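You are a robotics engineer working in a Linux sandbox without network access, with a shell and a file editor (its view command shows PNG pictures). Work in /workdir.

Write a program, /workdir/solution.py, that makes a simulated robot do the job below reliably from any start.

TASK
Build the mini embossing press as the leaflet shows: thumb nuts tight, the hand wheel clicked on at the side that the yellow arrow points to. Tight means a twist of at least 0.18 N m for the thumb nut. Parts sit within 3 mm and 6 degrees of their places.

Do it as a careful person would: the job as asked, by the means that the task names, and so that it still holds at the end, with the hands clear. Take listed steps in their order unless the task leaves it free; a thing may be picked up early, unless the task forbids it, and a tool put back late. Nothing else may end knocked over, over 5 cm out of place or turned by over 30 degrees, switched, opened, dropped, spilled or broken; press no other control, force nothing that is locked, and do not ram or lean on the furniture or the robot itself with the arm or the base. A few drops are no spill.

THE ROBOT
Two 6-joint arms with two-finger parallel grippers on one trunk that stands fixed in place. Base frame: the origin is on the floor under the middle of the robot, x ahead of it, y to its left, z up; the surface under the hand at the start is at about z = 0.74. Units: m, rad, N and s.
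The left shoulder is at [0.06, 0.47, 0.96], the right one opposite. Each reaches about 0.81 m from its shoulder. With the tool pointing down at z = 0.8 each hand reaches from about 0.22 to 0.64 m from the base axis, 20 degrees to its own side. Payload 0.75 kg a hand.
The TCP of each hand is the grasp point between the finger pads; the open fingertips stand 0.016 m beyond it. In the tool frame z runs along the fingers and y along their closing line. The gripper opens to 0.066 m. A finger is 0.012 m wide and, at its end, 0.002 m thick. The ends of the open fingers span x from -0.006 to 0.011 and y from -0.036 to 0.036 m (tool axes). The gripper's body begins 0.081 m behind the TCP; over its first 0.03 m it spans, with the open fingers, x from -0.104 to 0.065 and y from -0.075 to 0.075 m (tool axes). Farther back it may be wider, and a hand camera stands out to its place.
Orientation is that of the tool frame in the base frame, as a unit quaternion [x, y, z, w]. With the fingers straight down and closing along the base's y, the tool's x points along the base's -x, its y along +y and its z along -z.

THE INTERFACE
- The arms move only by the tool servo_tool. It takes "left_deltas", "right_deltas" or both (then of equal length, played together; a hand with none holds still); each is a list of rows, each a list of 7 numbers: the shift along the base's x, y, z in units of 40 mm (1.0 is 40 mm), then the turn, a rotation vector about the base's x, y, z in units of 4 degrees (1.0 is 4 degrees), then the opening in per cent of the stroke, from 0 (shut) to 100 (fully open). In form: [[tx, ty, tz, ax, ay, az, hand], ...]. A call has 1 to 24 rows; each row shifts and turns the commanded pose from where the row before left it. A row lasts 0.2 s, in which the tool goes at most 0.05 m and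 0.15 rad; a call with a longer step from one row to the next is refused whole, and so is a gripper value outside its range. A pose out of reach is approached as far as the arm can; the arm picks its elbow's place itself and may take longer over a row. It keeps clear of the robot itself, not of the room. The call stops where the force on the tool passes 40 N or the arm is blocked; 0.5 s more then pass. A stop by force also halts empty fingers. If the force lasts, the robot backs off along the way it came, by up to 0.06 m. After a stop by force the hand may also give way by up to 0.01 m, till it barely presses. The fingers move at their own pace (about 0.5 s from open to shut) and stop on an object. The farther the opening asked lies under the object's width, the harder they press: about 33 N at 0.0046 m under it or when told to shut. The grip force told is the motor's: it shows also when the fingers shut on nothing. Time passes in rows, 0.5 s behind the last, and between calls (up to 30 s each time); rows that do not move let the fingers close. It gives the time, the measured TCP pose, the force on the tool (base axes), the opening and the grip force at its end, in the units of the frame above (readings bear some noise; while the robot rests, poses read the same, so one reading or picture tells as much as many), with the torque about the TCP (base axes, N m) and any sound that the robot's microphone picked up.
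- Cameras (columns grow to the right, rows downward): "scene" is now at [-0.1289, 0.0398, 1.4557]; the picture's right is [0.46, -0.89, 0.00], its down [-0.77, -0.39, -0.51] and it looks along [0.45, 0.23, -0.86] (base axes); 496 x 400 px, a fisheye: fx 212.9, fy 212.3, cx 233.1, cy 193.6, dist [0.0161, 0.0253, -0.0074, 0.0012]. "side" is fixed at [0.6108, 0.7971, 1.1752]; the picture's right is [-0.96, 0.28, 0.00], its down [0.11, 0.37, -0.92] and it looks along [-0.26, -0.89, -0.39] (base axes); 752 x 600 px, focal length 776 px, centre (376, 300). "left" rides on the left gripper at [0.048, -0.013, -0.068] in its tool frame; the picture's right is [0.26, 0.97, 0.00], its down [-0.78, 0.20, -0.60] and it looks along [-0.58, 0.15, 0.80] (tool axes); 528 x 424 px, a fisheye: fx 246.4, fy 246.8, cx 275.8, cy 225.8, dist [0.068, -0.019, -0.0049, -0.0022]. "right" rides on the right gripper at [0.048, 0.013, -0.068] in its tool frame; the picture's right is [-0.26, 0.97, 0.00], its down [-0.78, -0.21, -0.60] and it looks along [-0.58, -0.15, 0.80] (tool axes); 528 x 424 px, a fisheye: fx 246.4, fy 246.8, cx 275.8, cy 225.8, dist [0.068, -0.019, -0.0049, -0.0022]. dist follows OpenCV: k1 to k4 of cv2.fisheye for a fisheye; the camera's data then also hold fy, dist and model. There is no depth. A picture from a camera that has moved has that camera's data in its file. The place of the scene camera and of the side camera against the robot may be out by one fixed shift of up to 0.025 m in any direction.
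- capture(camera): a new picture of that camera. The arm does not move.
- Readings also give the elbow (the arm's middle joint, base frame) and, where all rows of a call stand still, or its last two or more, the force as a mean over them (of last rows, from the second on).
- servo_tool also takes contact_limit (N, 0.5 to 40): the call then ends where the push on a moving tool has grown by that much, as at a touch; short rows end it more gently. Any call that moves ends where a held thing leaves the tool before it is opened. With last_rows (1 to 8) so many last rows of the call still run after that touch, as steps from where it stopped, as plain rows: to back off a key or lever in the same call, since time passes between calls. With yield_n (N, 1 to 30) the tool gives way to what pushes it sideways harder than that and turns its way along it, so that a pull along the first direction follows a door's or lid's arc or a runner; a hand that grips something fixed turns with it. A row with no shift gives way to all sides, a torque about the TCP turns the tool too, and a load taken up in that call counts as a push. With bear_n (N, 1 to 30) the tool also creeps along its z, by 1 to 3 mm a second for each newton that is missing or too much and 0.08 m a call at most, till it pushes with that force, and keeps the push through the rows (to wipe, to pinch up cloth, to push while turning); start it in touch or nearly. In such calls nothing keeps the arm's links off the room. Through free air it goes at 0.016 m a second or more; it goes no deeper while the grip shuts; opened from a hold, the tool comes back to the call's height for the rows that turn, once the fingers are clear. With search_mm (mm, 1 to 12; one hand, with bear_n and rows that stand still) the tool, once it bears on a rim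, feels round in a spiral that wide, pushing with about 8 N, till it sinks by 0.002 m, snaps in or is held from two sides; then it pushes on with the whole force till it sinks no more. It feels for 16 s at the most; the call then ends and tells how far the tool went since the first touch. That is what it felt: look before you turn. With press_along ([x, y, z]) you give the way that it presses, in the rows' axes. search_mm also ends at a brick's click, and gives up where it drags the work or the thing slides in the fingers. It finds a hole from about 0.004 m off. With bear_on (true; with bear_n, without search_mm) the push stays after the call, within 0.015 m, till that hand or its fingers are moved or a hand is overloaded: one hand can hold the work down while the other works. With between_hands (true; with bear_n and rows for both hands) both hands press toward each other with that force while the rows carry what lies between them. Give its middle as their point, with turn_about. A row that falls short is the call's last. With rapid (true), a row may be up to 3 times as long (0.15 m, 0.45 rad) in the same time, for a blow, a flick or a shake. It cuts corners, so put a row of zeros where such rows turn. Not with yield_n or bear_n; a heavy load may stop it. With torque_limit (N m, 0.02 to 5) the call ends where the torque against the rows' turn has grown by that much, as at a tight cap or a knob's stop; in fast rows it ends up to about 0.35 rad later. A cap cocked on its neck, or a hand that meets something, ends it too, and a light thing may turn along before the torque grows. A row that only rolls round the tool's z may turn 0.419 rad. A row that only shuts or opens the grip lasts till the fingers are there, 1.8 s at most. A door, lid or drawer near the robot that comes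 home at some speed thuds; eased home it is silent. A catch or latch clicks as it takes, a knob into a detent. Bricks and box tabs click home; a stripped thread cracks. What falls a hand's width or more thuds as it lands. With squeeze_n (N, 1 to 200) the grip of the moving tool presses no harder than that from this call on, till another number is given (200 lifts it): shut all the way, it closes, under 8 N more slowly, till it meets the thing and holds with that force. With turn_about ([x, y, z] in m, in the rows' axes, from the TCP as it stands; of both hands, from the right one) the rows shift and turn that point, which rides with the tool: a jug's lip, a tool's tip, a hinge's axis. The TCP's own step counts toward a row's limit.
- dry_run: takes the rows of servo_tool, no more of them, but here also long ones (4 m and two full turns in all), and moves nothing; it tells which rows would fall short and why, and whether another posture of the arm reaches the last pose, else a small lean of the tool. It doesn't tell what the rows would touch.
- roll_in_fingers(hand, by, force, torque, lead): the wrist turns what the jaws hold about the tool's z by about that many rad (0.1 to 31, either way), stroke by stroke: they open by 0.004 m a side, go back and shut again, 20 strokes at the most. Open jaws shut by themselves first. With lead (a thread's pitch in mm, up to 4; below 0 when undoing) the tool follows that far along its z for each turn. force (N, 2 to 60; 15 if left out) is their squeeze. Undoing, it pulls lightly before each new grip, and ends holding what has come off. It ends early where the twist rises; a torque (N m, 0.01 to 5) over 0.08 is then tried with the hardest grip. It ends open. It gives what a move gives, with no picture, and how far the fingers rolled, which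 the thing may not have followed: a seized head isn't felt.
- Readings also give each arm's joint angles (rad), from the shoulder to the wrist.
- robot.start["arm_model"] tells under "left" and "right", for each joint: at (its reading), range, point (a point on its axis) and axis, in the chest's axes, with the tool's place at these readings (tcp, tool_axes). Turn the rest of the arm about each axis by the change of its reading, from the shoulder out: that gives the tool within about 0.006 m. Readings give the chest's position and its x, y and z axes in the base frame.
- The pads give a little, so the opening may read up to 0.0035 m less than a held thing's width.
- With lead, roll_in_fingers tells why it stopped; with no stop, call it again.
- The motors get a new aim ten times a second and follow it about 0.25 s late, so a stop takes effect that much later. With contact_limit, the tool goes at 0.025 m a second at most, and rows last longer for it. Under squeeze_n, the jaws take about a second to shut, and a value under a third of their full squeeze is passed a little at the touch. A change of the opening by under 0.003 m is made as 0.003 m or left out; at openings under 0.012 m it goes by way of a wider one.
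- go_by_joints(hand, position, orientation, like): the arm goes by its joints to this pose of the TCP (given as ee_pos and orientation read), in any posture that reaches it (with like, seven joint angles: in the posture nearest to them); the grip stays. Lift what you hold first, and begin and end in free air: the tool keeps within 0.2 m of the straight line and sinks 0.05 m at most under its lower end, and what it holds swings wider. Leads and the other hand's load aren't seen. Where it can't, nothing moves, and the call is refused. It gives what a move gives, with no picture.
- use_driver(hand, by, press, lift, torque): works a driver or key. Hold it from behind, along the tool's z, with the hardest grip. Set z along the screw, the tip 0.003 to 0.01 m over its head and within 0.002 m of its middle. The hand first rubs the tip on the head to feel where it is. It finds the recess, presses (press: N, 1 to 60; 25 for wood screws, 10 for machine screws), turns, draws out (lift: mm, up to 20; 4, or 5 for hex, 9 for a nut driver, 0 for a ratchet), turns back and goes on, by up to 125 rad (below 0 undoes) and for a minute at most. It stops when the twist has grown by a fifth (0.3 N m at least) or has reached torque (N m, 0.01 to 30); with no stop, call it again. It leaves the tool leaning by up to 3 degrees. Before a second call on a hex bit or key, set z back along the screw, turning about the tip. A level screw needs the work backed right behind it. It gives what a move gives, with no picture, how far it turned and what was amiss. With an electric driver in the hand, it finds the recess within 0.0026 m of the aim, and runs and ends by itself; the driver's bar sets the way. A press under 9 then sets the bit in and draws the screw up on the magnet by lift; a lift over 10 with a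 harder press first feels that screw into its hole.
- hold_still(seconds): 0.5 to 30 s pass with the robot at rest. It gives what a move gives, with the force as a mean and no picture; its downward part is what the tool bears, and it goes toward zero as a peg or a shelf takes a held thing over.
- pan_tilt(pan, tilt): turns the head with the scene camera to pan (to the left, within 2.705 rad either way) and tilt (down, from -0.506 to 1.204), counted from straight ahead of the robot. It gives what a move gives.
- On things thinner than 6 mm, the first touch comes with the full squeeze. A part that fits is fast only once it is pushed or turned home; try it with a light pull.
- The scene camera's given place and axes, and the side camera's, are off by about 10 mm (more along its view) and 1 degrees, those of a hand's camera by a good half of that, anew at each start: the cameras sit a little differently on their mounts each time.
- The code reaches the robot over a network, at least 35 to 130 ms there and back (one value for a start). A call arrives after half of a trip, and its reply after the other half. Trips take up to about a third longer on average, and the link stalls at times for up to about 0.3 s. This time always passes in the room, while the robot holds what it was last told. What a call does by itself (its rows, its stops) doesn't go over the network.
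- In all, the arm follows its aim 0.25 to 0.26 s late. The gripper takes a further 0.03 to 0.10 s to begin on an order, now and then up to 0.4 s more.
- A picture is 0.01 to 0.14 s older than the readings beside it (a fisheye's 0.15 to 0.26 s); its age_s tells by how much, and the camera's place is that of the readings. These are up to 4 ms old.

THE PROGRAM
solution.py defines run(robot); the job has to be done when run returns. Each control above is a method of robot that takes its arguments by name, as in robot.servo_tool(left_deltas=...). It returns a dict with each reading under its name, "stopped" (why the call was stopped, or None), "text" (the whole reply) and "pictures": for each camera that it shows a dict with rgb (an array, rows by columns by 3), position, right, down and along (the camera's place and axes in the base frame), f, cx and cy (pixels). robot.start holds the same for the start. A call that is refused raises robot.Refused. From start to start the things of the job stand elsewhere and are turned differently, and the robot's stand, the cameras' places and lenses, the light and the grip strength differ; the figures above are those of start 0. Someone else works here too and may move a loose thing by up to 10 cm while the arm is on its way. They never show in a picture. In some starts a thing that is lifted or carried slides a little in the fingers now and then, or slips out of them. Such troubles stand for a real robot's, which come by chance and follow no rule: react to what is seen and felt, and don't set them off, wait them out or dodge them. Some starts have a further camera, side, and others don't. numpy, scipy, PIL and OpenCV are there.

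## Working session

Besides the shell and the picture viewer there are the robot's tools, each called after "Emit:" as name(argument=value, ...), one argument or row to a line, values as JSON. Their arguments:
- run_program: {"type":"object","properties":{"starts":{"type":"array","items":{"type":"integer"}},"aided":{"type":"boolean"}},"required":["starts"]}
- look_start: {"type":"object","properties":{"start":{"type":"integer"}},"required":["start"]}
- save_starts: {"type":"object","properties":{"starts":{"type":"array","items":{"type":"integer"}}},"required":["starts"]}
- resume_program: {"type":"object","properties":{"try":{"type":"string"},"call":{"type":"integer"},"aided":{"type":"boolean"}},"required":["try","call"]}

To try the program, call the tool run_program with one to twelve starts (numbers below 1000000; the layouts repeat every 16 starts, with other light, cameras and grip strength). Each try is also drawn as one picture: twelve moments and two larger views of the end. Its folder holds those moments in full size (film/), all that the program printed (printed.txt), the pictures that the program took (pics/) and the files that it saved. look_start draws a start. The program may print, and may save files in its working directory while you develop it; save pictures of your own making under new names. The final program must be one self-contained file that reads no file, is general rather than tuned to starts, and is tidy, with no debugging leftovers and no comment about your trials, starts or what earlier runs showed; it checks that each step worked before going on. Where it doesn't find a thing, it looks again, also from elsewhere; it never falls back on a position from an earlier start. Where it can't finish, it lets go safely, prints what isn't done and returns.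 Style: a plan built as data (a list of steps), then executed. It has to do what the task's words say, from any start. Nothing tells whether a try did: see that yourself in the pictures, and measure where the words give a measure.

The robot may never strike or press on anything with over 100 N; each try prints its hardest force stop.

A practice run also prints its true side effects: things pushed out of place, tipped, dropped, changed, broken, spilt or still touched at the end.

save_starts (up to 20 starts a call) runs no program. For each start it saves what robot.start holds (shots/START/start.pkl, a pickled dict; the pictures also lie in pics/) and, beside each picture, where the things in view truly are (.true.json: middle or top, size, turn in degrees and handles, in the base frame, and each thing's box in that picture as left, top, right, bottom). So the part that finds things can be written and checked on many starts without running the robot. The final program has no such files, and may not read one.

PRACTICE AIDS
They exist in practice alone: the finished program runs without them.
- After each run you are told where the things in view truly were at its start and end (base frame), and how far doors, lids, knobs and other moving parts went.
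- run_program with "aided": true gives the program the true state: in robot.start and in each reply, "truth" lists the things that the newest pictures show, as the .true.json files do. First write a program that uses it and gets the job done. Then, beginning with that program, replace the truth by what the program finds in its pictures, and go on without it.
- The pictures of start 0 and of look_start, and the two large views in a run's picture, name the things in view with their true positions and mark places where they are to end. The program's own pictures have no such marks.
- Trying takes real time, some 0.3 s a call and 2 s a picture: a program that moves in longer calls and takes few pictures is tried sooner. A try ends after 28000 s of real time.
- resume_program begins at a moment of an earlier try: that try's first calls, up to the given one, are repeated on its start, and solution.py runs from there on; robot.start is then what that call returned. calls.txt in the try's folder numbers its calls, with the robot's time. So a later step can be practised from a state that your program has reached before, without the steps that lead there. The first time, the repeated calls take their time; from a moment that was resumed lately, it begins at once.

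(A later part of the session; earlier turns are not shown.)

```bash
cd /workdir; grep -e drag -e press -e DRAW runs/015_start{0,8,13,15}/notes.txt | grep -v -e File -e self. -e raise | cut -d: -f2- | cut -c1-110; echo; grep -v -e trim runs/015_start11/notes.txt | cut -c1-125 | awk '/MARK 1/{p=1} p' | head -75
```

```text
DRAW [-0.1  -0.02  0.  ] ['nut', 'nut'] 130 51
  drag [-96. -24.   0.] [0. 0. 0.] [0. 0. 0.]
  drag [-80.95 -30.27  -0.27] [-23.75 -15.97  -0.54] [-0.42 -0.96  1.45]
  drag [-54.74 -25.17  -0.27] [-35.01 -24.88  -0.67] [ 0.11 -1.18  3.72]
DRAW [-0.05 -0.02  0.  ] [] 236 83
  drag [-48. -16.   0.] [0. 0. 0.] [0. 0. 0.]
  drag [-22.11   0.47  -0.08] [-12.06   3.82  -0.15] [ 0.25 -0.7  -0.18]
  drag [-6.81  4.99 -0.19] [-18.87   8.81  -0.46] [-0.06 -0.82 -1.75]
  drag [-4.4   4.49 -0.12] [-24.52  14.22  -0.54] [-0.31 -0.57 -1.99]
  drag [-3.89  4.01 -0.04] [-31.    20.89  -0.57] [-0.97 -0.58 -2.47]
  press 0.38 [ 1.45  0.93 -1.06] [1.24 0.47 1.06]
<run_path>.Missing: the press is not where it was
DRAW [-0.1  -0.01  0.  ] ['nut', 'block'] 124 49
  drag [-104.   -8.    0.] [0. 0. 0.] [0. 0. 0.]
  drag [-80.44   6.47  -0.24] [-16.32  11.4   -0.47] [ 0.44 -1.03 -1.37]
  drag [-48.79   9.02  -0.43] [-24.55  17.16  -0.99] [ 0.13 -1.   -3.07]
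  drag [-14.45   2.99  -0.25] [-29.53  18.4   -0.96] [ 0.24 -1.05 -3.53]
  drag [ 0.73  0.9  -0.29] [-28.8  19.3  -1.3] [ 0.14 -0.96 -3.72]
  press 0.35 [ 2.21  2.69 -0.3 ] [ 1.05 -0.09  1.66]
<run_path>.Missing: the press is not where it was
DRAW [-0.04 -0.02  0.  ] [] 177 60
  drag [-40. -16.   0.] [0. 0. 0.] [0. 0. 0.]
  drag [-10.7    1.75  -0.51] [-7.84  2.89 -1.02] [ 0.4  -0.58 -0.05]
  drag [-4.97  3.88 -0.45] [-12.82   6.77  -1.4 ] [ 0.38 -0.94 -0.78]
  drag [-2.94  3.72 -0.36] [-18.65  12.75  -1.93] [ 0.11 -1.05 -1.43]
  press 0.9 [-0.13  2.57  0.36] [-0.04 -0.09  2.89]

MARK 1 66 184.3 cpu 57 15:06
STEP frame (0, -48, 0) ['right'] 0.37 184 66
  locate frame 0.95 [-1.14  0.48 -0.34] [0.63 0.55 0.04]
  locate frame 0.81 [ 0.09  1.49 -0.05] [ 1.02  0.18 -0.02]
  gap 17.4 18.2
  locate frame 0.78 [0.83 3.31 0.21] [ 2.06 -0.56 -0.12]
  locate frame 0.74 [0.38 0.03 0.  ] [ 0.05 -0.37 -0.01]
  observer 0.213 0.9 [0.33 0.23]
  measure [0.94 0.76 0.89 0.86] [-0.34 -0.17  0.55] [-0.08  0.25  0.1 ] [ 0.3   0.82 -1.82]
  measure [0.93 0.76 0.89 0.75] [ 0.03  0.05 -0.11] [ 0.05 -0.01 -0.01] [-0.22 -0.35  0.65]
   swoop 0.96 [-0.54 -0.88 96.92] [-0.26  0.24 -0.06]
   swoop 0.37 [ 0.28  0.26 99.28] [ 0.3  -0.22  0.07]
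   dip [ 2.78  1.7  96.04] [ 0.37 -0.79  0.34]
  advance 101.3 [ -0.97  -0.65 101.01] [-0.09  0.11  0.21]
  measure [0.93 0.77 0.89 0.79] [-1.03 -0.09 -0.35] [-0.06  1.03  0.46] [0.04 0.19 0.15]
   swoop 0.74 [-0.71 -0.34 97.81] [-0.19  0.22 -0.1 ]
   swoop 0.35 [ 0.1  -0.37 96.78] [ 0.26  0.11 -0.  ]
   dip [ 1.91  1.63 95.95] [ 0.42 -0.46  0.4 ]
  advance 101.3 [ -0.59  -0.15 101.29] [-0.1  -0.14  0.04]
  measure [0.94 0.77 0.89 0.81] [-0.84 -0.17  0.01] [-0.1   0.64  0.1 ] [ 0.2  -0.3  -0.24]
   swoop 1.03 [-0.17  0.87 99.15] [-0.03 -0.15  0.07]
   swoop 0.97 [-0.98 -0.56 96.59] [-0.03  0.21  0.06]
   swoop 0.52 [ 0.41 -0.63 98.31] [ 0.11 -0.04 -0.02]
   dip [ 3.13  0.74 96.43] [ 0.29 -0.72  0.28]
  advance 101.3 [ -0.49  -1.18 100.45] [-0.37  0.07 -0.01]
  measure [0.94 0.75 0.9  0.84] [-0.86 -0.21 -0.27] [-0.15  0.92  0.03] [-0.21  0.19  0.38]
   swoop 0.27 [-0.   -0.05 97.98] [-0.25  0.04  0.09]
   dip [ 2.45  1.62 96.07] [-0.01 -0.77  0.64]
  advance 101.3 [ -1.07  -0.51 101.11] [ 0.02  0.03 -0.09]
  measure [0.93 0.74 0.89 0.87] [-0.95 -0.24 -0.42] [-0.19  1.02 -0.07] [ 0.17  0.02 -0.12]
   swoop 0.83 [-0.29  0.76 97.38] [ 0.14 -0.18  0.14]
   swoop 0.93 [-0.96 -0.79 97.62] [ 0.14  0.17 -0.34]
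   swoop 1.44 [-1.05 -1.48 97.15] [-0.38  0.07 -0.11]
   swoop 0.93 [-0.75  0.71 98.28] [0.2  0.07 0.38]
   swoop 0.24 [-0.35 -0.24 98.43] [ 0.22  0.17 -0.21]
   dip [ 2.6   1.17 95.5 ] [ 0.37 -0.64  0.21]
  advance 101.3 [ -0.53  -0.75 100.74] [-0.05 -0.29 -0.02]
  measure [0.94 0.72 0.89 0.91] [-1.01 -0.5  -0.28] [-0.36  0.99  0.01] [0.03 0.26 0.07]
   swoop 1.06 [-0.2  -1.23 96.06] [-0.09  0.01 -0.03]
   swoop 1.0 [ 0.87  0.64 98.43] [-0.04 -0.13  0.22]
   swoop 0.37 [ 0.69 -0.48 98.18] [ 0.02 -0.24  0.  ]
   dip [ 2.25  0.95 95.99] [ 0.05 -0.69  0.38]
  advance 101.3 [ -1.47   0.25 101.34] [0.1  0.11 0.13]
  measure [0.95 0.67 0.89 0.93] [-0.4  -0.64 -0.2 ] [-0.51  0.4  -0.06] [-0.05 -0.35 -0.27]
   swoop 0.78 [-1.02  0.54 97.76] [-0.17  0.1  -0.08]
   swoop 1.01 [-0.24  1.72 97.43] [ 0.41  0.21 -0.06]
   swoop 1.01 [-0.6  -0.35 97.81] [-0.17 -0.01 -0.08]
   swoop 0.54 [-0.07  0.13 96.67] [-0.12 -0.14  0.17]
   dip [-0.03  0.69 91.1 ] [-0.   -0.24  0.21]
  measure [0.94 0.68 0.9  0.95] [ 0.1  -1.4  -0.08] [-1.06 -0.06 -0.1 ] [-0.23 -0.25  0.08]
  entered 6 [-0.08 -0.51 90.97] [-1.14 -0.29  0.04]
  advance 85.0 [ 0.34  1.02 87.81] [-0.28 -0.24  0.13]
  advance 81.8 [ 0.36  2.12 87.12] [-0.03 -0.45  0.55]
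   wiggle [-0.4   1.21 81.03] [ 0.12 -0.08 -0.  ]
  advance 67.0 [ 0.48  0.86 67.62] [ 0.27 -0.18 -0.07]
  advance 53.6 [ 0.29  1.08 54.55] [ 0.29 -0.15 -0.05]
  advance 40.5 [ 0.4   0.88 41.16] [ 0.16 -0.11  0.05]
  advance 27.2 [ 0.38  0.79 27.47] [ 0.18 -0.07  0.06]
  advance 13.5 [ 0.16  0.8  13.88] [ 0.19 -0.02  0.08]
  advance 0.0 [0.53 0.71 0.12] [ 0.2  -0.08  0.09]
  measure [0.91 0.71 0.89 0.81] [0.51 2.95 0.92] [ 1.76 -0.05 -0.01] [-0.07  0.23  1.21]
  seated [ 0.58  2.71 -0.25] [ 1.7  -0.05 -0.04]
MARK 2 144 335.5 cpu 62 15:10
STEP frame (0, 48, 0) ['left'] 0.85 336 144
  locate frame 0.9 [ 0.35 -0.29 -1.32] [-0.51  0.27 -0.25]
  locate frame 0.82 [ 0.15 -1.79 -0.03] [-1.21 -0.23  0.24]
  gap 17.4 18.2
  locate frame 0.71 [-0.39 -2.43  0.66] [-1.25  0.25 -0.06]
  locate frame 0.82 [ 0.39 -1.1  -0.13] [-0.82 -0.16 -0.02]
  measure [0.86 0.81] [-0.2  -0.06  0.09] [-0.07  0.13 -0.05] [ 0.49 -0.19 -0.48]
  measure [0.86 0.82] [-0.03 -0.04  0.02] [-0.04  0.01 -0.01] [-0.01  0.    0.07]
   swoop 23.17 [ 21.48  12.52 108.63] [-1.75 -1.2   2.67]
   swoop 23.13 [ 21.48  12.42 108.63] [-1.75 -1.2   2.67]
   swoop 23.04 [ 21.47  12.27 108.63] [-1.86 -1.2   2.62]
   swoop 23.04 [ 21.47  12.27 108.63] [-1.86 -1.2   2.62]
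```

```bash
cd /workdir; grep -v -e trim runs/015_start15/notes.txt | cut -c1-125 | awk '/MARK 1/{p=1} p' | grep -v -e File -e '\^' | head -42
```

```text
MARK 1 74 206.3 cpu 64 15:06
STEP frame (0, -48, 0) ['right'] 0.6 206 74
  locate frame 0.9 [ 0.86 -0.72 -1.  ] [-0.14 -0.86 -0.06]
  locate frame 0.88 [0.25 0.41 0.25] [ 0.12 -0.22 -0.03]
  gap 17.6 18.2
  locate frame 0.92 [-0.89 -0.9   1.56] [-0.67  0.55 -0.27]
  locate frame 0.89 [-0.27 -0.04  0.07] [-0.03  0.2   0.01]
  observer 0.229 0.93 [0.25 0.26]
  measure [0.93 0.9  0.89 0.92] [-0.47 -0.02  0.18] [-0.01  0.36  0.05] [0.04 0.54 0.16]
  measure [0.93 0.91 0.88 0.93] [ 0.07 -0.01 -0.02] [-0.02 -0.06 -0.  ] [-0.22 -0.04 -0.13]
   swoop 0.75 [ 0.37  0.73 98.92] [ 0.47 -0.   -0.03]
   swoop 0.3 [ 0.11  0.28 97.72] [-0.   -0.02 -0.07]
   dip [ 0.66  0.38 90.6 ] [-0.08 -0.09 -0.22]
  measure [0.93 0.89 0.89 0.94] [-0.12  0.02  0.04] [0.02 0.07 0.01] [ 0.09 -0.12 -0.19]
  entered 0 [ 0.66  0.34 90.99] [-0.09  0.11 -0.18]
  advance 85.0 [-0.33 -0.17 84.58] [-0.4   0.18  0.43]
  advance 78.6 [-0.45 -0.08 77.95] [-0.44  0.23  0.54]
  advance 64.0 [ 0.49 -0.03 63.51] [-0.4  -0.05  0.43]
  advance 49.5 [ 0.21 -0.3  50.32] [-0.36 -0.09  0.33]
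  advance 36.3 [-0.28  0.31 36.44] [-0.14  0.26  0.42]
  advance 22.4 [-0.24 -0.38 21.85] [-0.22  0.06  0.41]
  advance 7.9 [ 0.59 -0.18  8.03] [-0.17 -0.14  0.43]
  advance 0.0 [-0.46 -0.34  0.61] [-0.05  0.15  0.49]
  measure [0.92 0.81 0.87 0.89] [-0.74  0.01 -0.08] [-0.12  0.02  0.53] [-0.32 -0.02  0.33]
  seated [-0.44  0.05 -0.5 ] [-0.01 -0.    0.51]
MARK 2 114 271.3 cpu 66 15:08
STEP frame (0, 48, 0) ['left', 'right'] 1.25 271 114
  locate frame 0.88 [ 0.93 -0.6  -0.68] [-0.92 -0.78 -0.03]
  locate frame 0.84 [-0.53 -2.78  0.34] [-1.82  0.2  -0.02]
  gap 17.6 18.2
  locate frame 0.77 [-1.62 -4.53  0.01] [-2.86  0.89  0.03]
  locate frame 0.75 [ 0.02 -0.17  0.18] [-0.1   0.02  0.06]
  locate frame 0.32 [10.24 -0.66 -1.89] [ 0.23 -7.99 -0.82]
Traceback (most recent call last):
<run_path>.Missing: the frame did not stay where it was put

MARK end 138 314.6 cpu 70 15:09
```

```bash
cd /workdir && ls && wc -l src/*.py && cat build.sh && cat x4.py && cat harness.py && cat ed.py
```

```text
__pycache__
build.sh
bundle.py
cal
cal0.py
cal10.pkl
colours.npy
crop.py
dev.py
ed.py
grid0.py
harness.py
kin0.py
lag.pkl
lib0.py
mont.py
o1.txt
o2.txt
old_b_shapes.py
old_c_vision.py
old_d_arm.py
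pics
plot.py
runs
shots
solution.py
src
start0
t1.py
t10.py
t11.py
t12.py
t13.py
t14.py
t15.py
t16.py
t17.py
t18.py
t19.py
t2.py
t20.py
t21.py
t22.py
t23.py
t24.py
t25.py
t26.py
t27.py
t28.py
t29.py
t3.py
t30.py
t31.py
t32.py
t33.py
t34.py
t35.py
t36.py
t37.py
t38.py
t39.py
t4.py
t5.py
t6.py
t7.py
t8.py
t9.py
trims.pkl
v
vis0.py
x1.py
x2.py
x3.py
x4.py
x5.py
x6.py
  245 src/a_geometry.py
  178 src/b_shapes.py
  277 src/c_vision.py
  129 src/d_arm.py
  170 src/e_hand.py
  116 src/f_search.py
  182 src/g_cell.py
  134 src/h_survey.py
  193 src/i_grips.py
   88 src/j_handle.py
  160 src/k_fit.py
  137 src/l_press.py
   43 src/m_plan.py
 2052 total
#!/bin/bash
# usage: build.sh extra.py
cd /workdir; cat src/*.py harness.py $1 > solution.py; python -m py_compile solution.py && wc -l solution.py
def run(robot):
    cell=Builder(Tap(robot)); done=[]
    try:
        cell.survey()
        for n,step in enumerate(PLAN):
            mark(cell,n)
            cell.perform(step)
            done.append(step.kind[:2])
    except Exception: print(traceback.format_exc()[-100:]); note(traceback.format_exc())
    print(*done); finish(cell)
import pickle, time, traceback, os, io
class Tap:
    """development only: records calls"""
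    def __init__(self,robot,n0=0): self.r=robot; self.start=robot.start; self.Refused=robot.Refused; self.log=[None]*n0; self.t=robot.start.get('t',0)
    def __getattr__(self,n):
        def f(**k):
            r=getattr(self.r,n)(**k); self.log.append((n,k,r)); self.t=r.get('t',self.t)
            for l in r.get('text','').split('\n'):
                if 'sound' in l.lower() or 'heard' in l.lower() or 'click' in l.lower(): note('   SOUND',len(self.log),l)
            if r.get('stopped'): note('   STOPPED',len(self.log),r['stopped'])
            return r
        return f
    def save(self): pickle.dump((self.start,self.log),open('log.pkl','wb'))
NOTES=open('notes.txt','w') if __name__!='dev' else None
def note(*a):
    print(*a,file=NOTES,flush=True)
np.set_printoptions(precision=2,suppress=True,linewidth=200)
def state(cell):
    T=cell.things
    return dict(hands=[{k:v for k,v in vars(h).items() if k!='load'} for h in cell.hands],loads=[T.index(h.load) if h.load else None for h in cell.hands],
        things=[(b.kind,b.T,T.index(b.carrier) if b.carrier else None) for b in T],
        extra={k:v for k,v in vars(cell).items() if k in ('low','high')})
def restore(cell,S):
    cell.things=[Body(k,T) for k,T,c in S['things']]
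    for b,(k,T,c) in zip(cell.things,S['things']):
        if c is not None: b.ride(cell.things[c])
    for h,d,l in zip(cell.hands,S['hands'],S['loads']): vars(h).update(d); h.load=None if l is None else cell.things[l]
    vars(cell).update(S['extra']); cell.base=cell.known('base')[0]
    for l in cell.lookouts.values(): l.update(cell.base.T[0,3]+0.1)
STATES=[]
def mark(cell,label):
    STATES.append((label,len(cell.robot.log),cell.robot.t,state(cell))); note('MARK',label,len(cell.robot.log),round(cell.robot.t,1),'cpu',round(time.process_time()),time.strftime('%H:%M'))
class Rob:
    t=0; log=[]
def offline(run,label='end',cls=None):
    st,log=pickle.load(open(f'/workdir/runs/{run}/log.pkl','rb')); S=[x for x in pickle.load(open(f'/workdir/runs/{run}/states.pkl','rb')) if x[0]==label][-1]
    r=Rob(); r.start=st
    c=(cls or Builder)(r); restore(c,S[3]); c.log=log; c.n=S[1]; return c
def resumed(robot,run,label,cls=None):
    c=offline(run,label,cls); tap=Tap(robot,c.n); tap.start=c.robot.start; c.robot=tap; del c.log; return c
def finish(cell):
    mark(cell,'end'); pickle.dump(STATES,open('states.pkl','wb')); cell.robot.save()
def sub(f,a,b,n=1):
    f='/workdir/src/'+f; s=open(f).read(); assert s.count(a)>=1,(f,a); open(f,'w').write(s.replace(a,b) if n==0 else s.replace(a,b,n))
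def cut(f,a,b,new):
    """replace from the start of a up to (not including) b"""
    f='/workdir/src/'+f; s=open(f).read(); i=s.index(a); j=s.index(b,i+1) if b else len(s); open(f,'w').write(s[:i]+new+s[j:])
```

```bash
cd /workdir && cat src/a_geometry.py src/b_shapes.py
```

```text
import collections
import functools
import itertools

import cv2
import numpy as np
from scipy.spatial import cKDTree
from scipy.spatial.transform import Rotation

MM = 0.001
DEG = np.pi / 180
X, Y, Z = np.eye(3)
HANDS = ("left", "right")
BOARD_TOP = 0.749
TABLE_TOP = 0.740


# ---------------------------------------------------------------- rigid motions

def unit(v):
    v = np.asarray(v, float)
    return v / (np.linalg.norm(v, axis=-1, keepdims=True) + 1e-12)


def cross(a, b):
    return a[..., [1, 2, 0]] * b[..., [2, 0, 1]] - a[..., [2, 0, 1]] * b[..., [1, 2, 0]]


def dot(a, b):
    return (a * b).sum(-1)


def rot(v):
    """Rotation matrix of a rotation vector."""
    return cv2.Rodrigues(np.array(v, float))[0]


def rotvec(R):
    return Rotation.from_matrix(R).as_rotvec()


def pose(p=(0, 0, 0), R=None):
    T = np.eye(4)
    T[:3, 3] = p
    if R is not None:
        T[:3, :3] = R
    return T


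def inv(T):
    return pose(-T[:3, 3] @ T[:3, :3], T[:3, :3].T)


def apply(T, points):
    return points @ T[:3, :3].T + T[:3, 3]


def shifted(T, shift):
    return pose(T[:3, 3] + shift, T[:3, :3])


def backed(T, distance):
    return shifted(T, -T[:3, 2] * distance)


def nudged(T, step):
    """T shifted by step[:3] and turned about its own origin by step[3:], in world axes."""
    return pose(T[:3, 3] + step[:3], rot(step[3:]) @ T[:3, :3])


def between(A, B):
    """The step that nudges A into B."""
    return np.r_[B[:3, 3] - A[:3, 3], rotvec(B[:3, :3] @ A[:3, :3].T)]


def apart(A, B):
    """Distance and angle between two poses."""
    step = between(A, B)
    return np.linalg.norm(step[:3]), np.linalg.norm(step[3:])


def angle(a, b):
    return np.arccos(np.clip(dot(unit(a), unit(b)), -1, 1))


def turn_to(a, b):
    """The smallest rotation that takes direction a to direction b."""
    axis = cross(unit(a), unit(b))
    if np.linalg.norm(axis) < 1e-9:
        axis = cross(unit(a), np.eye(3)[np.argmin(np.abs(a))])
    return rot(unit(axis) * angle(a, b))


def sigmas(shift, turn):
    """Information matrix of a pose known to `shift` metres and `turn` radians."""
    return np.diag(1 / np.r_[np.ones(3) * shift, np.ones(3) * turn] ** 2)


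# ---------------------------------------------------------------- shapes

OUTER, ROUND, MARK, BLIND = range(4)
PLANES = 14


class Shape:
    """A rigid body, described in millimetres: sampled edges to look for in pictures,
    and convex solids that hide and bump into other things.

    An edge sample has a point on the axis of its fillet, a tangent, the normals of
    the two faces that meet there, the fillet's radius and the colour it belongs to."""

    def __init__(self, colour, spacing=2.5):
        self.colour, self.spacing = colour, spacing
        self.samples, self.solids = [], []

    def line(self, a, b, n1, n2, radius=0.0, kind=OUTER, colour=None):
        a, b, n1, n2 = (np.array(v, float) for v in (a, b, n1, n2))
        length = np.linalg.norm(b - a)
        count = max(1, int(length / self.spacing + 0.377))
        inset = (n1 + n2) * radius / (1 + dot(n1, n2)) if kind == OUTER else 0
        for t in (np.arange(count) + 0.5) / count:
            self.samples.append([*(a + (b - a) * t - inset), *unit(b - a), *n1, *n2, radius,
                                 length / count, kind, COLOURS.index(colour or self.colour)])

    def solid(self, normals, offsets, centre, reach):
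        pad = PLANES - len(offsets)
        self.solids.append((np.pad(np.array(normals, float), ((0, pad), (0, 0)), "edge"),
                            np.pad(np.array(offsets, float), (0, pad), "edge"), centre, reach))

    def block(self, low, high):
        low, high = np.array(low, float), np.array(high, float)
        self.solid(np.r_[np.eye(3), -np.eye(3)], np.r_[high, -low], (low + high) / 2,
                   np.linalg.norm(high - low) / 2)

    def prism(self, corners, axis, low, high, radius=0.0, kind=OUTER):
        """Edges of an extruded outline, given anticlockwise about the axis."""
        up, u, v = np.roll(np.eye(3), -axis, 0)
        points = [a * u + b * v for a, b in corners]
        ahead = points[1:] + points[:1]
        faces = [unit(cross(b - a, up)) for a, b in zip(points, ahead)]
        for a, b, face, before in zip(points, ahead, faces, faces[-1:] + faces[:-1]):
            trim = unit(b - a) * min(radius, np.linalg.norm(b - a) / 4)
            self.line(a + trim + up * low, b - trim + up * low, face, -up, radius, kind)
            self.line(a + trim + up * high, b - trim + up * high, face, up, radius, kind)
            if dot(face, before) < 0.5:
                convex = dot(cross(before, face), up) > 0
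                self.line(a + up * (low + radius), a + up * (high - radius), before, face,
                          radius * convex, kind)

    def box(self, low, high, radius=0.0, kind=OUTER):
        (x0, y0, z0), (x1, y1, z1) = low, high
        self.prism([(x0, y0), (x1, y0), (x1, y1), (x0, y1)], 2, z0, z1, radius, kind)
        self.block(low, high)

    def taper(self, low, high):
        """The solid between two level rectangles, each given as (z, x0, x1, y0, y1)."""
        a, b = (np.array([(x0, y0, z), (x1, y0, z), (x1, y1, z), (x0, y1, z)], float)
                for z, x0, x1, y0, y1 in (low, high))
        faces = unit(cross(np.roll(a, -1, 0) - a, b - a))
        for k in range(4):
            self.line(a[k], b[k], faces[k - 1], faces[k], kind=BLIND)
            self.line(b[k - 1], b[k], faces[k - 1], Z, kind=BLIND)
        centre = (a.mean(0) + b.mean(0)) / 2
        self.solid([*faces, Z, -Z], [*dot(faces, a), high[0], -low[0]], centre,
                   np.linalg.norm(np.r_[a, b] - centre, axis=1).max())

    def circle(self, centre, up, size, radius=0.0, kind=OUTER, colour=None):
        """The rim of a round face that looks along `up`, or a ring marked on that face."""
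        centre, up = np.array(centre, float), np.array(up, float)
        u = unit(cross(up, np.eye(3)[np.argmin(np.abs(up))]))
        v = cross(up, u)
        count = max(12, int(2 * np.pi * size / self.spacing + 0.377))
        for a in np.arange(count) * 2 * np.pi / count:
            out = u * np.cos(a) + v * np.sin(a)
            half = cross(up, out) * np.pi * size / count
            point = centre + out * size
            self.line(point - half, point + half, up if kind == MARK else out, up, radius, kind, colour)

    def rod(self, a, b, size, radius=0.0, ends=(True, True), colour=None):
        a, b = np.array(a, float), np.array(b, float)
        up = unit(b - a)
        for side in (X, -X):
            self.line(a + up * radius, b - up * radius, side, side, size, ROUND, colour)
        for centre, face, wanted in zip((a, b), (-up, up), ends):
            if wanted:
                self.circle(centre, face, size, radius, OUTER, colour)
        u = unit(cross(up, np.eye(3)[np.argmin(np.abs(up))]))
        sides = [rot(up * k * np.pi / 6) @ u for k in range(12)]
        self.solid(sides + [up, -up], [dot(n, a) + size * 0.97 for n in sides] + [dot(up, b), -dot(up, a)],
                   (a + b) / 2, np.hypot(size, np.linalg.norm(b - a) / 2))

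    def done(self):
        s = np.array(self.samples)
        self.point, self.tangent, self.n1, self.n2 = s[:, :3] * MM, s[:, 3:6], s[:, 6:9], s[:, 9:12]
        self.radius, self.length = s[:, 12] * MM, s[:, 13] * MM
        self.kind, self.paint = s[:, 14].astype(int), s[:, 15].astype(int)
        normals, offsets, centres, reaches = (np.array(v) for v in zip(*self.solids))
        self.convex = Solids(normals, offsets * MM, centres * MM, reaches * MM)
        hard = (self.kind != MARK) & (self.radius < 6 * MM)
        self.hull, self.girth = self.point[hard], self.radius[hard]
        self.middle = (self.hull.min(0) + self.hull.max(0)) / 2
        self.reach = (np.linalg.norm(self.hull - self.middle, axis=1) + self.girth).max()
        return self


class Solids:
    """A set of convex solids, each a list of planes with a sphere round it."""

    def __init__(self, normals, offsets, centres, reaches):
        self.normals, self.offsets, self.centres, self.reaches = normals, offsets, centres, reaches

    def moved(self, T, grow=0.0):
        normals = self.normals @ T[:3, :3].T
        return Solids(normals, self.offsets + normals @ T[:3, 3] + grow,
                      apply(T, self.centres), self.reaches + 2 * grow)

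    @staticmethod
    def joined(sets):
        return Solids(*(np.concatenate([getattr(s, field) for s in sets])
                        for field in ("normals", "offsets", "centres", "reaches")))

    def hit(self, eye, points):
        """For the ray from eye to each point, the share of its length at which it first meets a solid."""
        rays, to = points - eye, self.centres - eye
        along = unit(rays) @ to.T
        i, j = np.nonzero((dot(to, to) - along ** 2 < self.reaches ** 2) & (along > -self.reaches))
        slope = np.einsum("pkd,pd->pk", self.normals[j], rays[i])
        slope[np.abs(slope) < 1e-12] = 1e-12
        t = (self.offsets - self.normals @ eye)[j] / slope
        enter = np.where(slope < 0, t, 0).max(1, initial=0)
        leave = np.where(slope > 0, t, np.inf).min(1, initial=np.inf)
        first = np.full(len(points), np.inf)
        np.minimum.at(first, i, np.where(enter < leave, enter, np.inf))
        return first

    def contain(self, points):
        return (np.einsum("skd,...d->...sk", self.normals, points) <= self.offsets).all(-1).any(-1)

    def distance(self, points, girth, limit):
        """The least distance from the points (balls of that girth) to the solids, at most limit."""
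        girth = np.broadcast_to(girth, len(points))
        gap2 = dot(points, points)[:, None] - 2 * points @ self.centres.T + dot(self.centres, self.centres)
        i, j = np.nonzero(gap2 < (self.reaches + limit + girth[:, None]) ** 2)
        outside = np.einsum("pkd,pd->pk", self.normals[j], points[i]) - self.offsets[j]
        return (outside.max(1, initial=-1) - girth[i]).min(initial=limit)
# ---------------------------------------------------------------- the parts, in millimetres

# Each colour as logarithms of red / green, blue / green and brightness, against the grey board:
# their means, their spreads and their correlations.
PALETTE = {
    "teal": ((-0.70, 0.01, -0.40), (0.096, 0.022, 0.26), (-0.21, -0.18, 0.12)),
    "cream": ((0.01, -0.09, 0.17), (0.066, 0.032, 0.22), (-0.75, -0.65, 0.54)),
    "brass": ((0.26, -0.90, -0.66), (0.090, 0.220, 0.31), (-0.70, -0.74, 0.52)),
    "pink": ((0.69, 0.26, -0.35), (0.110, 0.058, 0.36), (0.55, -0.45, 0.10)),
    "black": ((0.04, 0.00, -1.05), (0.038, 0.025, 0.33), (0.10, -0.14, -0.10)),
    "steel": ((0.04, 0.00, -0.18), (0.169, 0.024, 0.33), (0.19, -0.39, -0.03)),
    "yellow": ((0.05, -0.84, 0.01), (0.059, 0.143, 0.20), (-0.77, -0.34, 0.37)),
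    "wood": ((0.18, -0.31, -0.10), (0.054, 0.041, 0.24), (-0.66, -0.61, 0.49)),
    "board": ((0.00, 0.00, 0.07), (0.021, 0.012, 0.17), (0.20, -0.28, -0.14)),
    "wall": ((0.86, 0.11, -0.64), (0.063, 0.032, 0.24), (-0.20, -0.55, 0.24)),
}
COLOURS = list(PALETTE)
SIDES = (-1, 1)
STUDS = [(i * 27, j * 48) for j in SIDES for i in SIDES]
STUD_TOP = 95.3


def rounded(x, y, r):
    """Outline of a rectangle with round corners."""
    return [(sx * (x - r) + r * np.cos(a), sy * (y - r) + r * np.sin(a))
            for k, (sx, sy) in enumerate(((1, 1), (-1, 1), (-1, -1), (1, -1)))
            for a in (k + np.linspace(0, 1, 5)) * np.pi / 2]


def board_shape():
    """Origin on top, in the middle."""
    s = Shape("board", 8)
    s.box((-160, -330, -9), (160, 330, 0))
    return s.done()


def furniture_shape():
    """The table and the beam that carries the arms, in the robot's frame."""
    s = Shape("wood", 5000)
    s.box((150, -1000, 700), (1200, 1000, TABLE_TOP / MM))
    s.box((-200, -700, 700), (150, 700, 900))
    return s.done()


def cradles_shape():
    """The wooden rails on the board, in the board's frame."""
    s = Shape("wood", 4)
    for side in SIDES:
        for x, y, dx, dy, height in ((85, -160 + side * 26, 35, 4, 17), (-101 + side * 17, 195, 3, 30, 7),
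                                     (-101 + side * 17, -185, 3, 30, 7), (-25 + side * 25, -273, 3, 14, 9)):
            s.box((x - dx, y - dy, 0), (x + dx, y + dy, height))
    return s.done()


def leaflet_shape():
    s = Shape("cream", 10)
    s.box((0, -210, 0), (1, 210, 297))
    return s.done()


def base_shape():
    """Origin on top of the plate. The arrow points along -y."""
    s = Shape("teal", 4)
    s.prism(rounded(86, 68, 10), 2, -15.5, 0, 1.5)
    s.block((-85, -67, -15.5), (85, 67, 0))
    for x, y in STUDS:
        s.rod((x, y, 0), (x, y, STUD_TOP - 1), 3, 0, (True, False), "steel")
        s.circle((x, y, STUD_TOP), Z, 3, 1.2, colour="steel")
    for x in (-65, -33, 33, 65):
        s.rod((x, 0, 0), (x, 0, 16), 4, 1.2, colour="steel")
    arrow = [(5.1, -33.8), (5.1, -47.8), (12.6, -47.8), (0, -63.1), (-12.6, -47.8), (-5.1, -47.8), (-5.1, -33.8)]
    for a, b in zip(arrow, arrow[1:] + arrow[:1]):
        s.line((a[0] - 63, a[1], 0), (b[0] - 63, b[1], 0), Z, Z, 0, MARK, "yellow")
    return s.done()


def frame_shape():
    s = Shape("teal", 3)
    x, y, z, slot, floor = 36.9, 9.1, 78, 6.44, 14
    s.prism([(0, -x), (z, -x), (z, -slot), (floor, -slot), (floor, slot), (z, slot), (z, x), (0, x)], 1, -y, y, 1)
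    s.block((-x, -y, 0), (-slot, y, z))
    s.block((slot, -y, 0), (x, y, z))
    s.block((-slot, -y, 0), (slot, y, floor))
    for side in SIDES:
        s.circle((side * 27, 0, z), Z, 3.65, kind=MARK)
        s.circle((side * 27, 0, 0), -Z, 3.65, kind=MARK)
    return s.done()


def block_shape():
    s = Shape("brass", 1.8)
    s.box((-5.85, -9.55, -12.25), (5.85, 9.55, 12.25), 0.6)
    s.box((-10.3, 9.55, -8.2), (10.3, 11.96, 8.2), 0.6)
    s.box((-10.3, -11.96, -8.2), (10.3, -9.55, 8.2), 0.6)
    return s.done()


def bed_shape():
    s = Shape("cream", 3)
    s.box((-29, -26, 0), (29, 26, 35.7), 2)
    for side in SIDES:
        s.circle((side * 16, 0, 35.7), Z, 4.5, kind=MARK)
        s.circle((side * 16, 0, 0), -Z, 4.5, kind=MARK)
    return s.done()


def roller_shape(colour, shafts, spigot=None):
    s = Shape(colour)
    s.rod(-Y * 33.7, Y * 33.7, 16, 0.7)
    for side, end in zip((-Y, Y), shafts):
        s.rod(side * 33.7, side * 38, 8.5, 0.3, (False, True), "steel")
        s.rod(side * 38, side * end, 5.92, 0.4, (False, True), "steel")
    if spigot:
        s.rod(-Y * shafts[0], -Y * spigot, 4.35, 0.5, (False, True))
    return s.done()


def bridge_shape():
    s = Shape("cream", 3)
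    s.prism(rounded(37.2, 58.3, 5.4), 2, 0, 10, 1.2)
    s.block((-37.2, -58.3, 0), (37.2, 58.3, 10))
    s.box((-6.6, -14.9, 7), (6.6, 14.9, 24.7), 2)
    for side in SIDES:
        s.box((-5.65, side * 48 - 7.7, -19), (5.65, side * 48 + 7.7, 2), 0.7)
    for x, y in STUDS:
        s.circle((x, y, 10), Z, 3.6, kind=MARK)
        s.circle((x, y, 0), -Z, 3.6, kind=MARK)
    return s.done()


def nut_shape():
    s = Shape("pink", 2)
    s.rod(-Z * 7.3, Z * 7.3, 12.7, 0.5)
    for side in (Z, -Z):
        s.circle(side * 7.3, side, 2.95, kind=MARK)
    return s.done()


def wheel_shape():
    """Origin at the mouth of the bore, which opens towards +y."""
    s = Shape("pink")
    s.rod(-Y * 28, -Y * 8.1, 26.7, 0.5)
    s.rod(-Y * 8.1, 0 * Y, 11, 0.5, (False, True))
    s.circle(0 * Y, Y, 4.76, kind=MARK)
    return s.done()


def finger_shape():
    """The finger on the tool's +y side, with the gripper shut."""
    s = Shape("black", 4)
    cuts = ((16, -1, 9.5, 0, 2), (0, -6.5, 12, 1.7, 9), (-20, -14, 16, 3.7, 17), (-38, -21, 22, 5.1, 25.5),
            (-52, -26, 30, 6.1, 27), (-74, -22, 22, 7.5, 27))
    for end, root in zip(cuts, cuts[1:]):
        s.taper(root, end)
    return s.done()


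def palm_shape():
    """The left gripper behind its fingers; the right one is its mirror image."""
    s = Shape("black", 12)
    for low, high in (((-19, -76, -98), (19, 76, -74)), ((-38, -22, -132), (14, 22, -86)),
                      ((-114, -23, -135), (-38, 23, -95)), ((19, -29, -92), (62, -3, -72)),
                      ((-42, -42, -230), (42, 42, -132))):
        s.box(low, high)
    return s.done()


def forearm_shape():
    """Origin at the wrist, x away from the elbow."""
    s = Shape("black", 25)
    s.box((-330, -38, -38), (35, 38, 38))
    return s.done()


SHAPES = dict(furniture=furniture_shape(), board=board_shape(), cradles=cradles_shape(), leaflet=leaflet_shape(), base=base_shape(),
              frame=frame_shape(), block=block_shape(), bed=bed_shape(), rubber=roller_shape("black", (56, 56)),
              steel=roller_shape("steel", (63.6, 56), 76.2), bridge=bridge_shape(), nut=nut_shape(),
              wheel=wheel_shape(), finger=finger_shape(), palm=palm_shape(), forearm=forearm_shape())
```

```bash
cd /workdir && cat src/c_vision.py
```

```text
# ---------------------------------------------------------------- pictures

USUAL_GREY = np.array([175.0, 158, 155])


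def tones(rgb, grey):
    logs = np.log((rgb / grey * 170 + 8) / 178)
    return np.stack([logs[..., 0] - logs[..., 1], logs[..., 2] - logs[..., 1], logs.mean(-1)], -1)


def told_camera(picture):
    axes = np.array([picture["right"], picture["down"], picture["along"]]).T
    return pose(picture["position"], Rotation.from_matrix(axes).as_matrix())


class View:
    """One picture with the camera's lens, and its pose T as far as it is known."""

    size = 6

    def __init__(self, picture, arm=None):
        self.image = picture["rgb"].astype(np.float32)
        self.smooth = cv2.GaussianBlur(self.image, (0, 0), 0.8)
        self.focal = np.array([picture["f"], picture.get("fy", picture["f"])])
        self.centre = np.array([picture["cx"], picture["cy"]])
        self.dist = picture.get("dist") if picture.get("model") == "fisheye" else None
        lit = cv2.morphologyEx((self.smooth.max(2) > 9).astype(np.uint8), cv2.MORPH_OPEN, np.ones((5, 5)))
        disc = cv2.fillConvexPoly(np.zeros_like(lit), cv2.convexHull(cv2.findNonZero(lit)), 1)
        self.valid = cv2.erode(disc, np.ones((9, 9)), borderValue=0) > 0
        self.T, self.arm, self.hiders = told_camera(picture), arm, []
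        self.info = sigmas(0.2 * MM, 0.05 * DEG)
        if arm:
            self.q = arm.joints(self.T @ inv(arm.mount))
            self.T = arm.camera(self.q)
        self.sort_colours(arm.grey if arm else USUAL_GREY)

    def sort_colours(self, grey):
        """Work out how likely each pixel is to show each colour of the palette."""
        seen, odds = tones(self.smooth, grey.astype(np.float32)), []
        for mean, spread, (a, b, c) in PALETTE.values():
            root = np.linalg.cholesky(np.array([[1, a, b], [a, 1, c], [b, c, 1]]) * np.outer(spread, spread))
            off = cv2.transform(seen, np.linalg.solve(root, np.c_[np.eye(3), np.negative(mean)]))
            odds.append((1 + dot(off, off) / 8) ** -5.5 / np.float32(np.linalg.det(root)))
        self.odds = np.stack([(255 * p).astype(np.uint8) for p in odds / sum(odds)], -1)

    def tie(self):
        """How far the view is from where its arm's readings put it."""
        return between(self.arm.camera(self.q), self.T), [(self, np.eye(6)), (self.arm, -self.arm.sway(self.q))]

    def move(self, step):
        self.T = nudged(self.T, step)

    def bent(self, theta):
        if self.dist is None:
            return np.tan(theta)
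        k, t2 = self.dist, theta * theta
        return theta * (1 + t2 * (k[0] + t2 * (k[1] + t2 * (k[2] + t2 * k[3]))))

    def pixels(self, local):
        off = np.hypot(local[..., 0], local[..., 1]) + 1e-12
        theta = np.arctan2(off, local[..., 2])
        bent = np.where(theta < 1.35, self.bent(np.minimum(theta, 1.35)), 10)
        return local[..., :2] * (bent / off)[..., None] * self.focal + self.centre

    def project(self, points):
        return self.pixels((points - self.T[:3, 3]) @ self.T[:3, :3])

    def rays(self, pixels):
        """Unit rays through the pixels, in the camera's axes."""
        flat = (pixels - self.centre) / self.focal
        off = np.linalg.norm(flat, axis=-1) + 1e-12
        table = np.linspace(0, 1.35, 600)
        theta = np.interp(off, self.bent(table), table)
        return np.concatenate([flat * (np.sin(theta) / off)[..., None], np.cos(theta)[..., None]], -1)

    def cell(self, pixels):
        """Row and column of the nearest pixel in the picture."""
        u = np.clip(pixels, 0, np.array(self.valid.shape[::-1]) - 1).round().astype(int)
        return u[..., 1], u[..., 0]

    def sees(self, points, others=()):
        """Which of the points are in the picture, with nothing in front of them."""
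        seen = self.valid[self.cell(self.project(points))]
        hiders = self.hiders + [other.solids(0.3 * MM) for other in others]
        if hiders:
            seen[seen] = Solids.joined(hiders).hit(self.T[:3, 3], points[seen]) > 1
        return seen

    def sample(self, pixels):
        u = pixels.astype(np.float32)
        return cv2.remap(self.image, u[..., 0], u[..., 1], cv2.INTER_LINEAR, borderMode=cv2.BORDER_REPLICATE)

    def chance(self, pixels, paint):
        """How likely the pixels are to show those colours."""
        return self.odds[(*self.cell(pixels), paint)] / 255


class Body:
    """A shape at a pose T. In a fit it is tied to `prior` as strongly as `info` says, and takes its riders along."""

    size = 6

    def __init__(self, kind, T, info=None):
        self.kind, self.shape, self.T, self.prior, self.info = kind, SHAPES[kind], T, T, info
        self.carrier, self.riders = None, []

    def loosen(self, shift, turn):
        self.prior, self.info = self.T, sigmas(shift, turn)
        return self

    def tie(self):
        return between(self.prior, self.T), [(self, np.eye(6))]

    def put(self, T):
        for rider in self.riders:
            rider.T = T @ inv(self.T) @ rider.T
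        self.T = T

    def move(self, step):
        self.put(nudged(self.T, step))

    def ride(self, carrier):
        if self.carrier:
            self.carrier.riders.remove(self)
        self.carrier = carrier
        if carrier:
            carrier.riders.append(self)

    def solids(self, grow=0.0):
        return self.shape.convex.moved(self.T, grow)

    def hull(self):
        return apply(self.T, self.shape.hull)

    def middle(self):
        return apply(self.T, self.shape.middle)


def outline(view, body):
    """The edge samples of a body that face the camera: their numbers, their places
    in the body's frame, their outward directions and whether they lie on its silhouette."""
    s = body.shape
    sight = s.point - apply(inv(body.T), view.T[:3, 3])
    look = unit(sight)
    face1, face2 = -dot(s.n1, look), -dot(s.n2, look)
    side = cross(s.tangent, look)
    slant = np.linalg.norm(side, axis=1)
    side /= slant[:, None] + 1e-9
    rod = s.kind == ROUND
    ridge = unit(s.n1 + s.n2)
    side *= np.where(rod, s.n1[:, 0], np.sign(dot(side, ridge)))[:, None]
    sine = np.clip(s.radius / (np.linalg.norm(sight, axis=1) * slant + 1e-9), 0, 0.9)[:, None]
    side = side * np.sqrt(1 - sine ** 2) - unit(look - s.tangent * dot(look, s.tangent)[:, None]) * sine
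    rim = ((face1 > 0) != (face2 > 0)) | rod
    crease = np.minimum(face1, face2) > np.where(s.kind == MARK, 0.25, 0.12)
    k = np.nonzero((rim | crease) & (slant > 0.25) & (s.kind != BLIND))[0]
    out = np.where(rim[:, None], side, ridge)[k]
    return k, s.point[k] + out * s.radius[k, None], out, rim[k]


class Edges:
    """The edges of one body as seen in one view."""

    def __init__(self, view, body, others=()):
        self.view, self.body = view, body
        k, place, out, rim = outline(view, body)
        world, eye = apply(body.T, place), view.T[:3, 3]
        lifted = world + out @ body.T[:3, :3].T * 0.5 * MM
        keep = body.solids(-0.25 * MM).hit(eye, lifted) > 1
        facing = keep.sum()
        keep &= view.sees(lifted + unit(eye - lifted) * 1.5 * MM, [other for other in others if other is not body])
        self.hidden = facing - keep.sum()
        self.k, self.place, self.out, self.rim = k[keep], place[keep], out[keep], rim[keep]
        self.weight = self.strength = self.share = self.offset = np.zeros(len(self.k))

    def search(self, reach):
        """Look across each predicted edge for the nearest good edge in the picture."""
        view, s, k = self.view, self.body.shape, self.k
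        if not len(k):
            return
        R = self.body.T[:3, :3]
        world = apply(self.body.T, self.place)
        self.pixels = pixels = view.project(world)
        run = view.project(world + s.tangent[k] @ R.T * s.length[k, None]) - pixels
        along = unit(run)
        across = along[:, ::-1] * [1, -1]
        across *= np.where(dot(across, view.project(world + self.out @ R.T * MM) - pixels) < 0, -1, 1)[:, None]
        pitch = 0.5 if reach <= 6 else 1.0
        lead = int(1 / pitch)
        steps = np.arange(-reach - 1 - pitch, reach + 1 + 1.5 * pitch, pitch)
        line = pixels[:, None] + across[:, None] * steps[:, None]
        profile = sum(view.sample(line + along[:, None] * t) for t in (-1.2, 0, 1.2)) / 3
        rise = profile[:, 2 * lead:] - profile[:, :-2 * lead]
        level = profile[:, lead:-lead].mean(2) + 30
        slope = np.sqrt(dot(rise, rise) / 3 + dot(rise, rise) - rise.sum(2) ** 2 / 3)
        left, peak, right = slope[:, :-2], slope[:, 1:-1], slope[:, 2:]
        steps, line = steps[lead + 1:-lead - 1], line[:, lead + 1:-lead - 1]
        contrast = (peak / level[:, 1:-1]) ** 2
        paint = s.paint[k, None]
        inner, outer = (view.chance(line + across[:, None] * t, paint) for t in (-2, 2))
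        fits = np.where(self.rim[:, None], (0.1 + 0.9 * inner) * (1 - 0.4 * outer),
                        0.6 * (0.1 + 0.9 * np.maximum(inner, outer)))
        fits = np.where(paint == COLOURS.index("steel"), 0.7, fits)
        good = contrast / (contrast + 0.06 ** 2) * contrast ** 0.15 * fits * ((peak >= left) & (peak > right))
        best = (good / (1 + (steps / (0.6 * reach)) ** 2)).argmax(1)
        at = np.arange(len(k)), best
        bend = np.minimum(left[at] - 2 * peak[at] + right[at], -1e-6)
        self.offset = steps[best] + pitch * np.clip(0.5 * (left[at] - right[at]) / bend, -0.5, 0.5)
        found = pixels + across * self.offset[:, None]
        self.found = found
        self.plane = unit(cross(view.rays(found), view.rays(found + along / 2)))
        sharp = self.rim | (s.kind[k] == MARK)
        self.share = np.minimum(np.linalg.norm(run, axis=1) / 4, 1) \
            * np.where(sharp, 1, np.where(s.radius[k] > 0.8 * MM, 0.05, 0.25))
        self.strength = np.minimum(good[at] / 0.3, 1)
        self.weight = self.share * self.strength

    def errors(self):
        """Distances in pixels from the edges found, and how they change as the points move."""
        world = apply(self.body.T, self.place)
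        sight = world - self.view.T[:3, 3]
        slope = self.plane @ self.view.T[:3, :3].T * (self.view.focal[0] / np.linalg.norm(sight, axis=1))[:, None]
        return dot(slope, sight), slope, world

    def support(self):
        """How much of the expected outline is there, how much was expected, and how much is hidden."""
        if not len(self.k):
            return 0.0, 0.0, 0.0
        return ((self.weight / (1 + (self.errors()[0] / 1.2) ** 4)).sum(), self.share.sum(),
                self.hidden * self.share.mean())


def settle(sightings, free, scale):
    """One robust Gauss-Newton step of the free views, bodies and arms."""
    ends = np.cumsum([thing.size for thing in free])
    slot = {thing: slice(end - thing.size, end) for thing, end in zip(free, ends)}
    H, g = np.zeros((ends[-1],) * 2), np.zeros(ends[-1])

    def add(error, weighted, parts):
        parts = [(slot[thing], J) for thing, J in parts if thing in slot]
        for own, J in parts:
            left = weighted(J.T)
            g[own] += left @ error
            for other, K in parts:
                H[own, other] += left @ K

    for thing in free:
        error, parts = thing.tie()
        add(error, lambda Jt: Jt @ thing.info, parts)
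    for seen in sightings:
        if len(seen.k):
            error, slope, world = seen.errors()
            weight = seen.weight / (1 + (error / scale) ** 2) ** 2 / max(0.6, scale / 2) ** 2
            add(error, lambda Jt: Jt * weight,
                [(thing, sign * np.hstack([slope, cross(world - thing.T[:3, 3], slope)]))
                 for thing, sign in ((seen.body, 1), (seen.body.carrier, 1), (seen.view, -1)) if thing in slot])
    step = -np.linalg.solve(H, g)
    for thing in free:
        thing.move(step[slot[thing]])


def fit(views, bodies, free, reaches, others=()):
    """Move the free views, bodies and arms until the bodies' edges match the pictures."""
    for reach in reaches:
        sightings = [Edges(view, body, others) for view in views for body in bodies]
        for seen in sightings:
            seen.search(reach)
        for scale in (0.7, 0.4, 0.3):
            settle(sightings, free, max(reach * scale, 0.9))
    return sightings


def match(sightings, body=None):
    """The share of the expected edges that are there, counted cautiously when few are in view."""
    found, expected, hidden = sum((np.array(seen.support()) for seen in sightings if body in (None, seen.body)),
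                                  np.zeros(3))
    return found / max(expected + 3, 0.25 * hidden)
```

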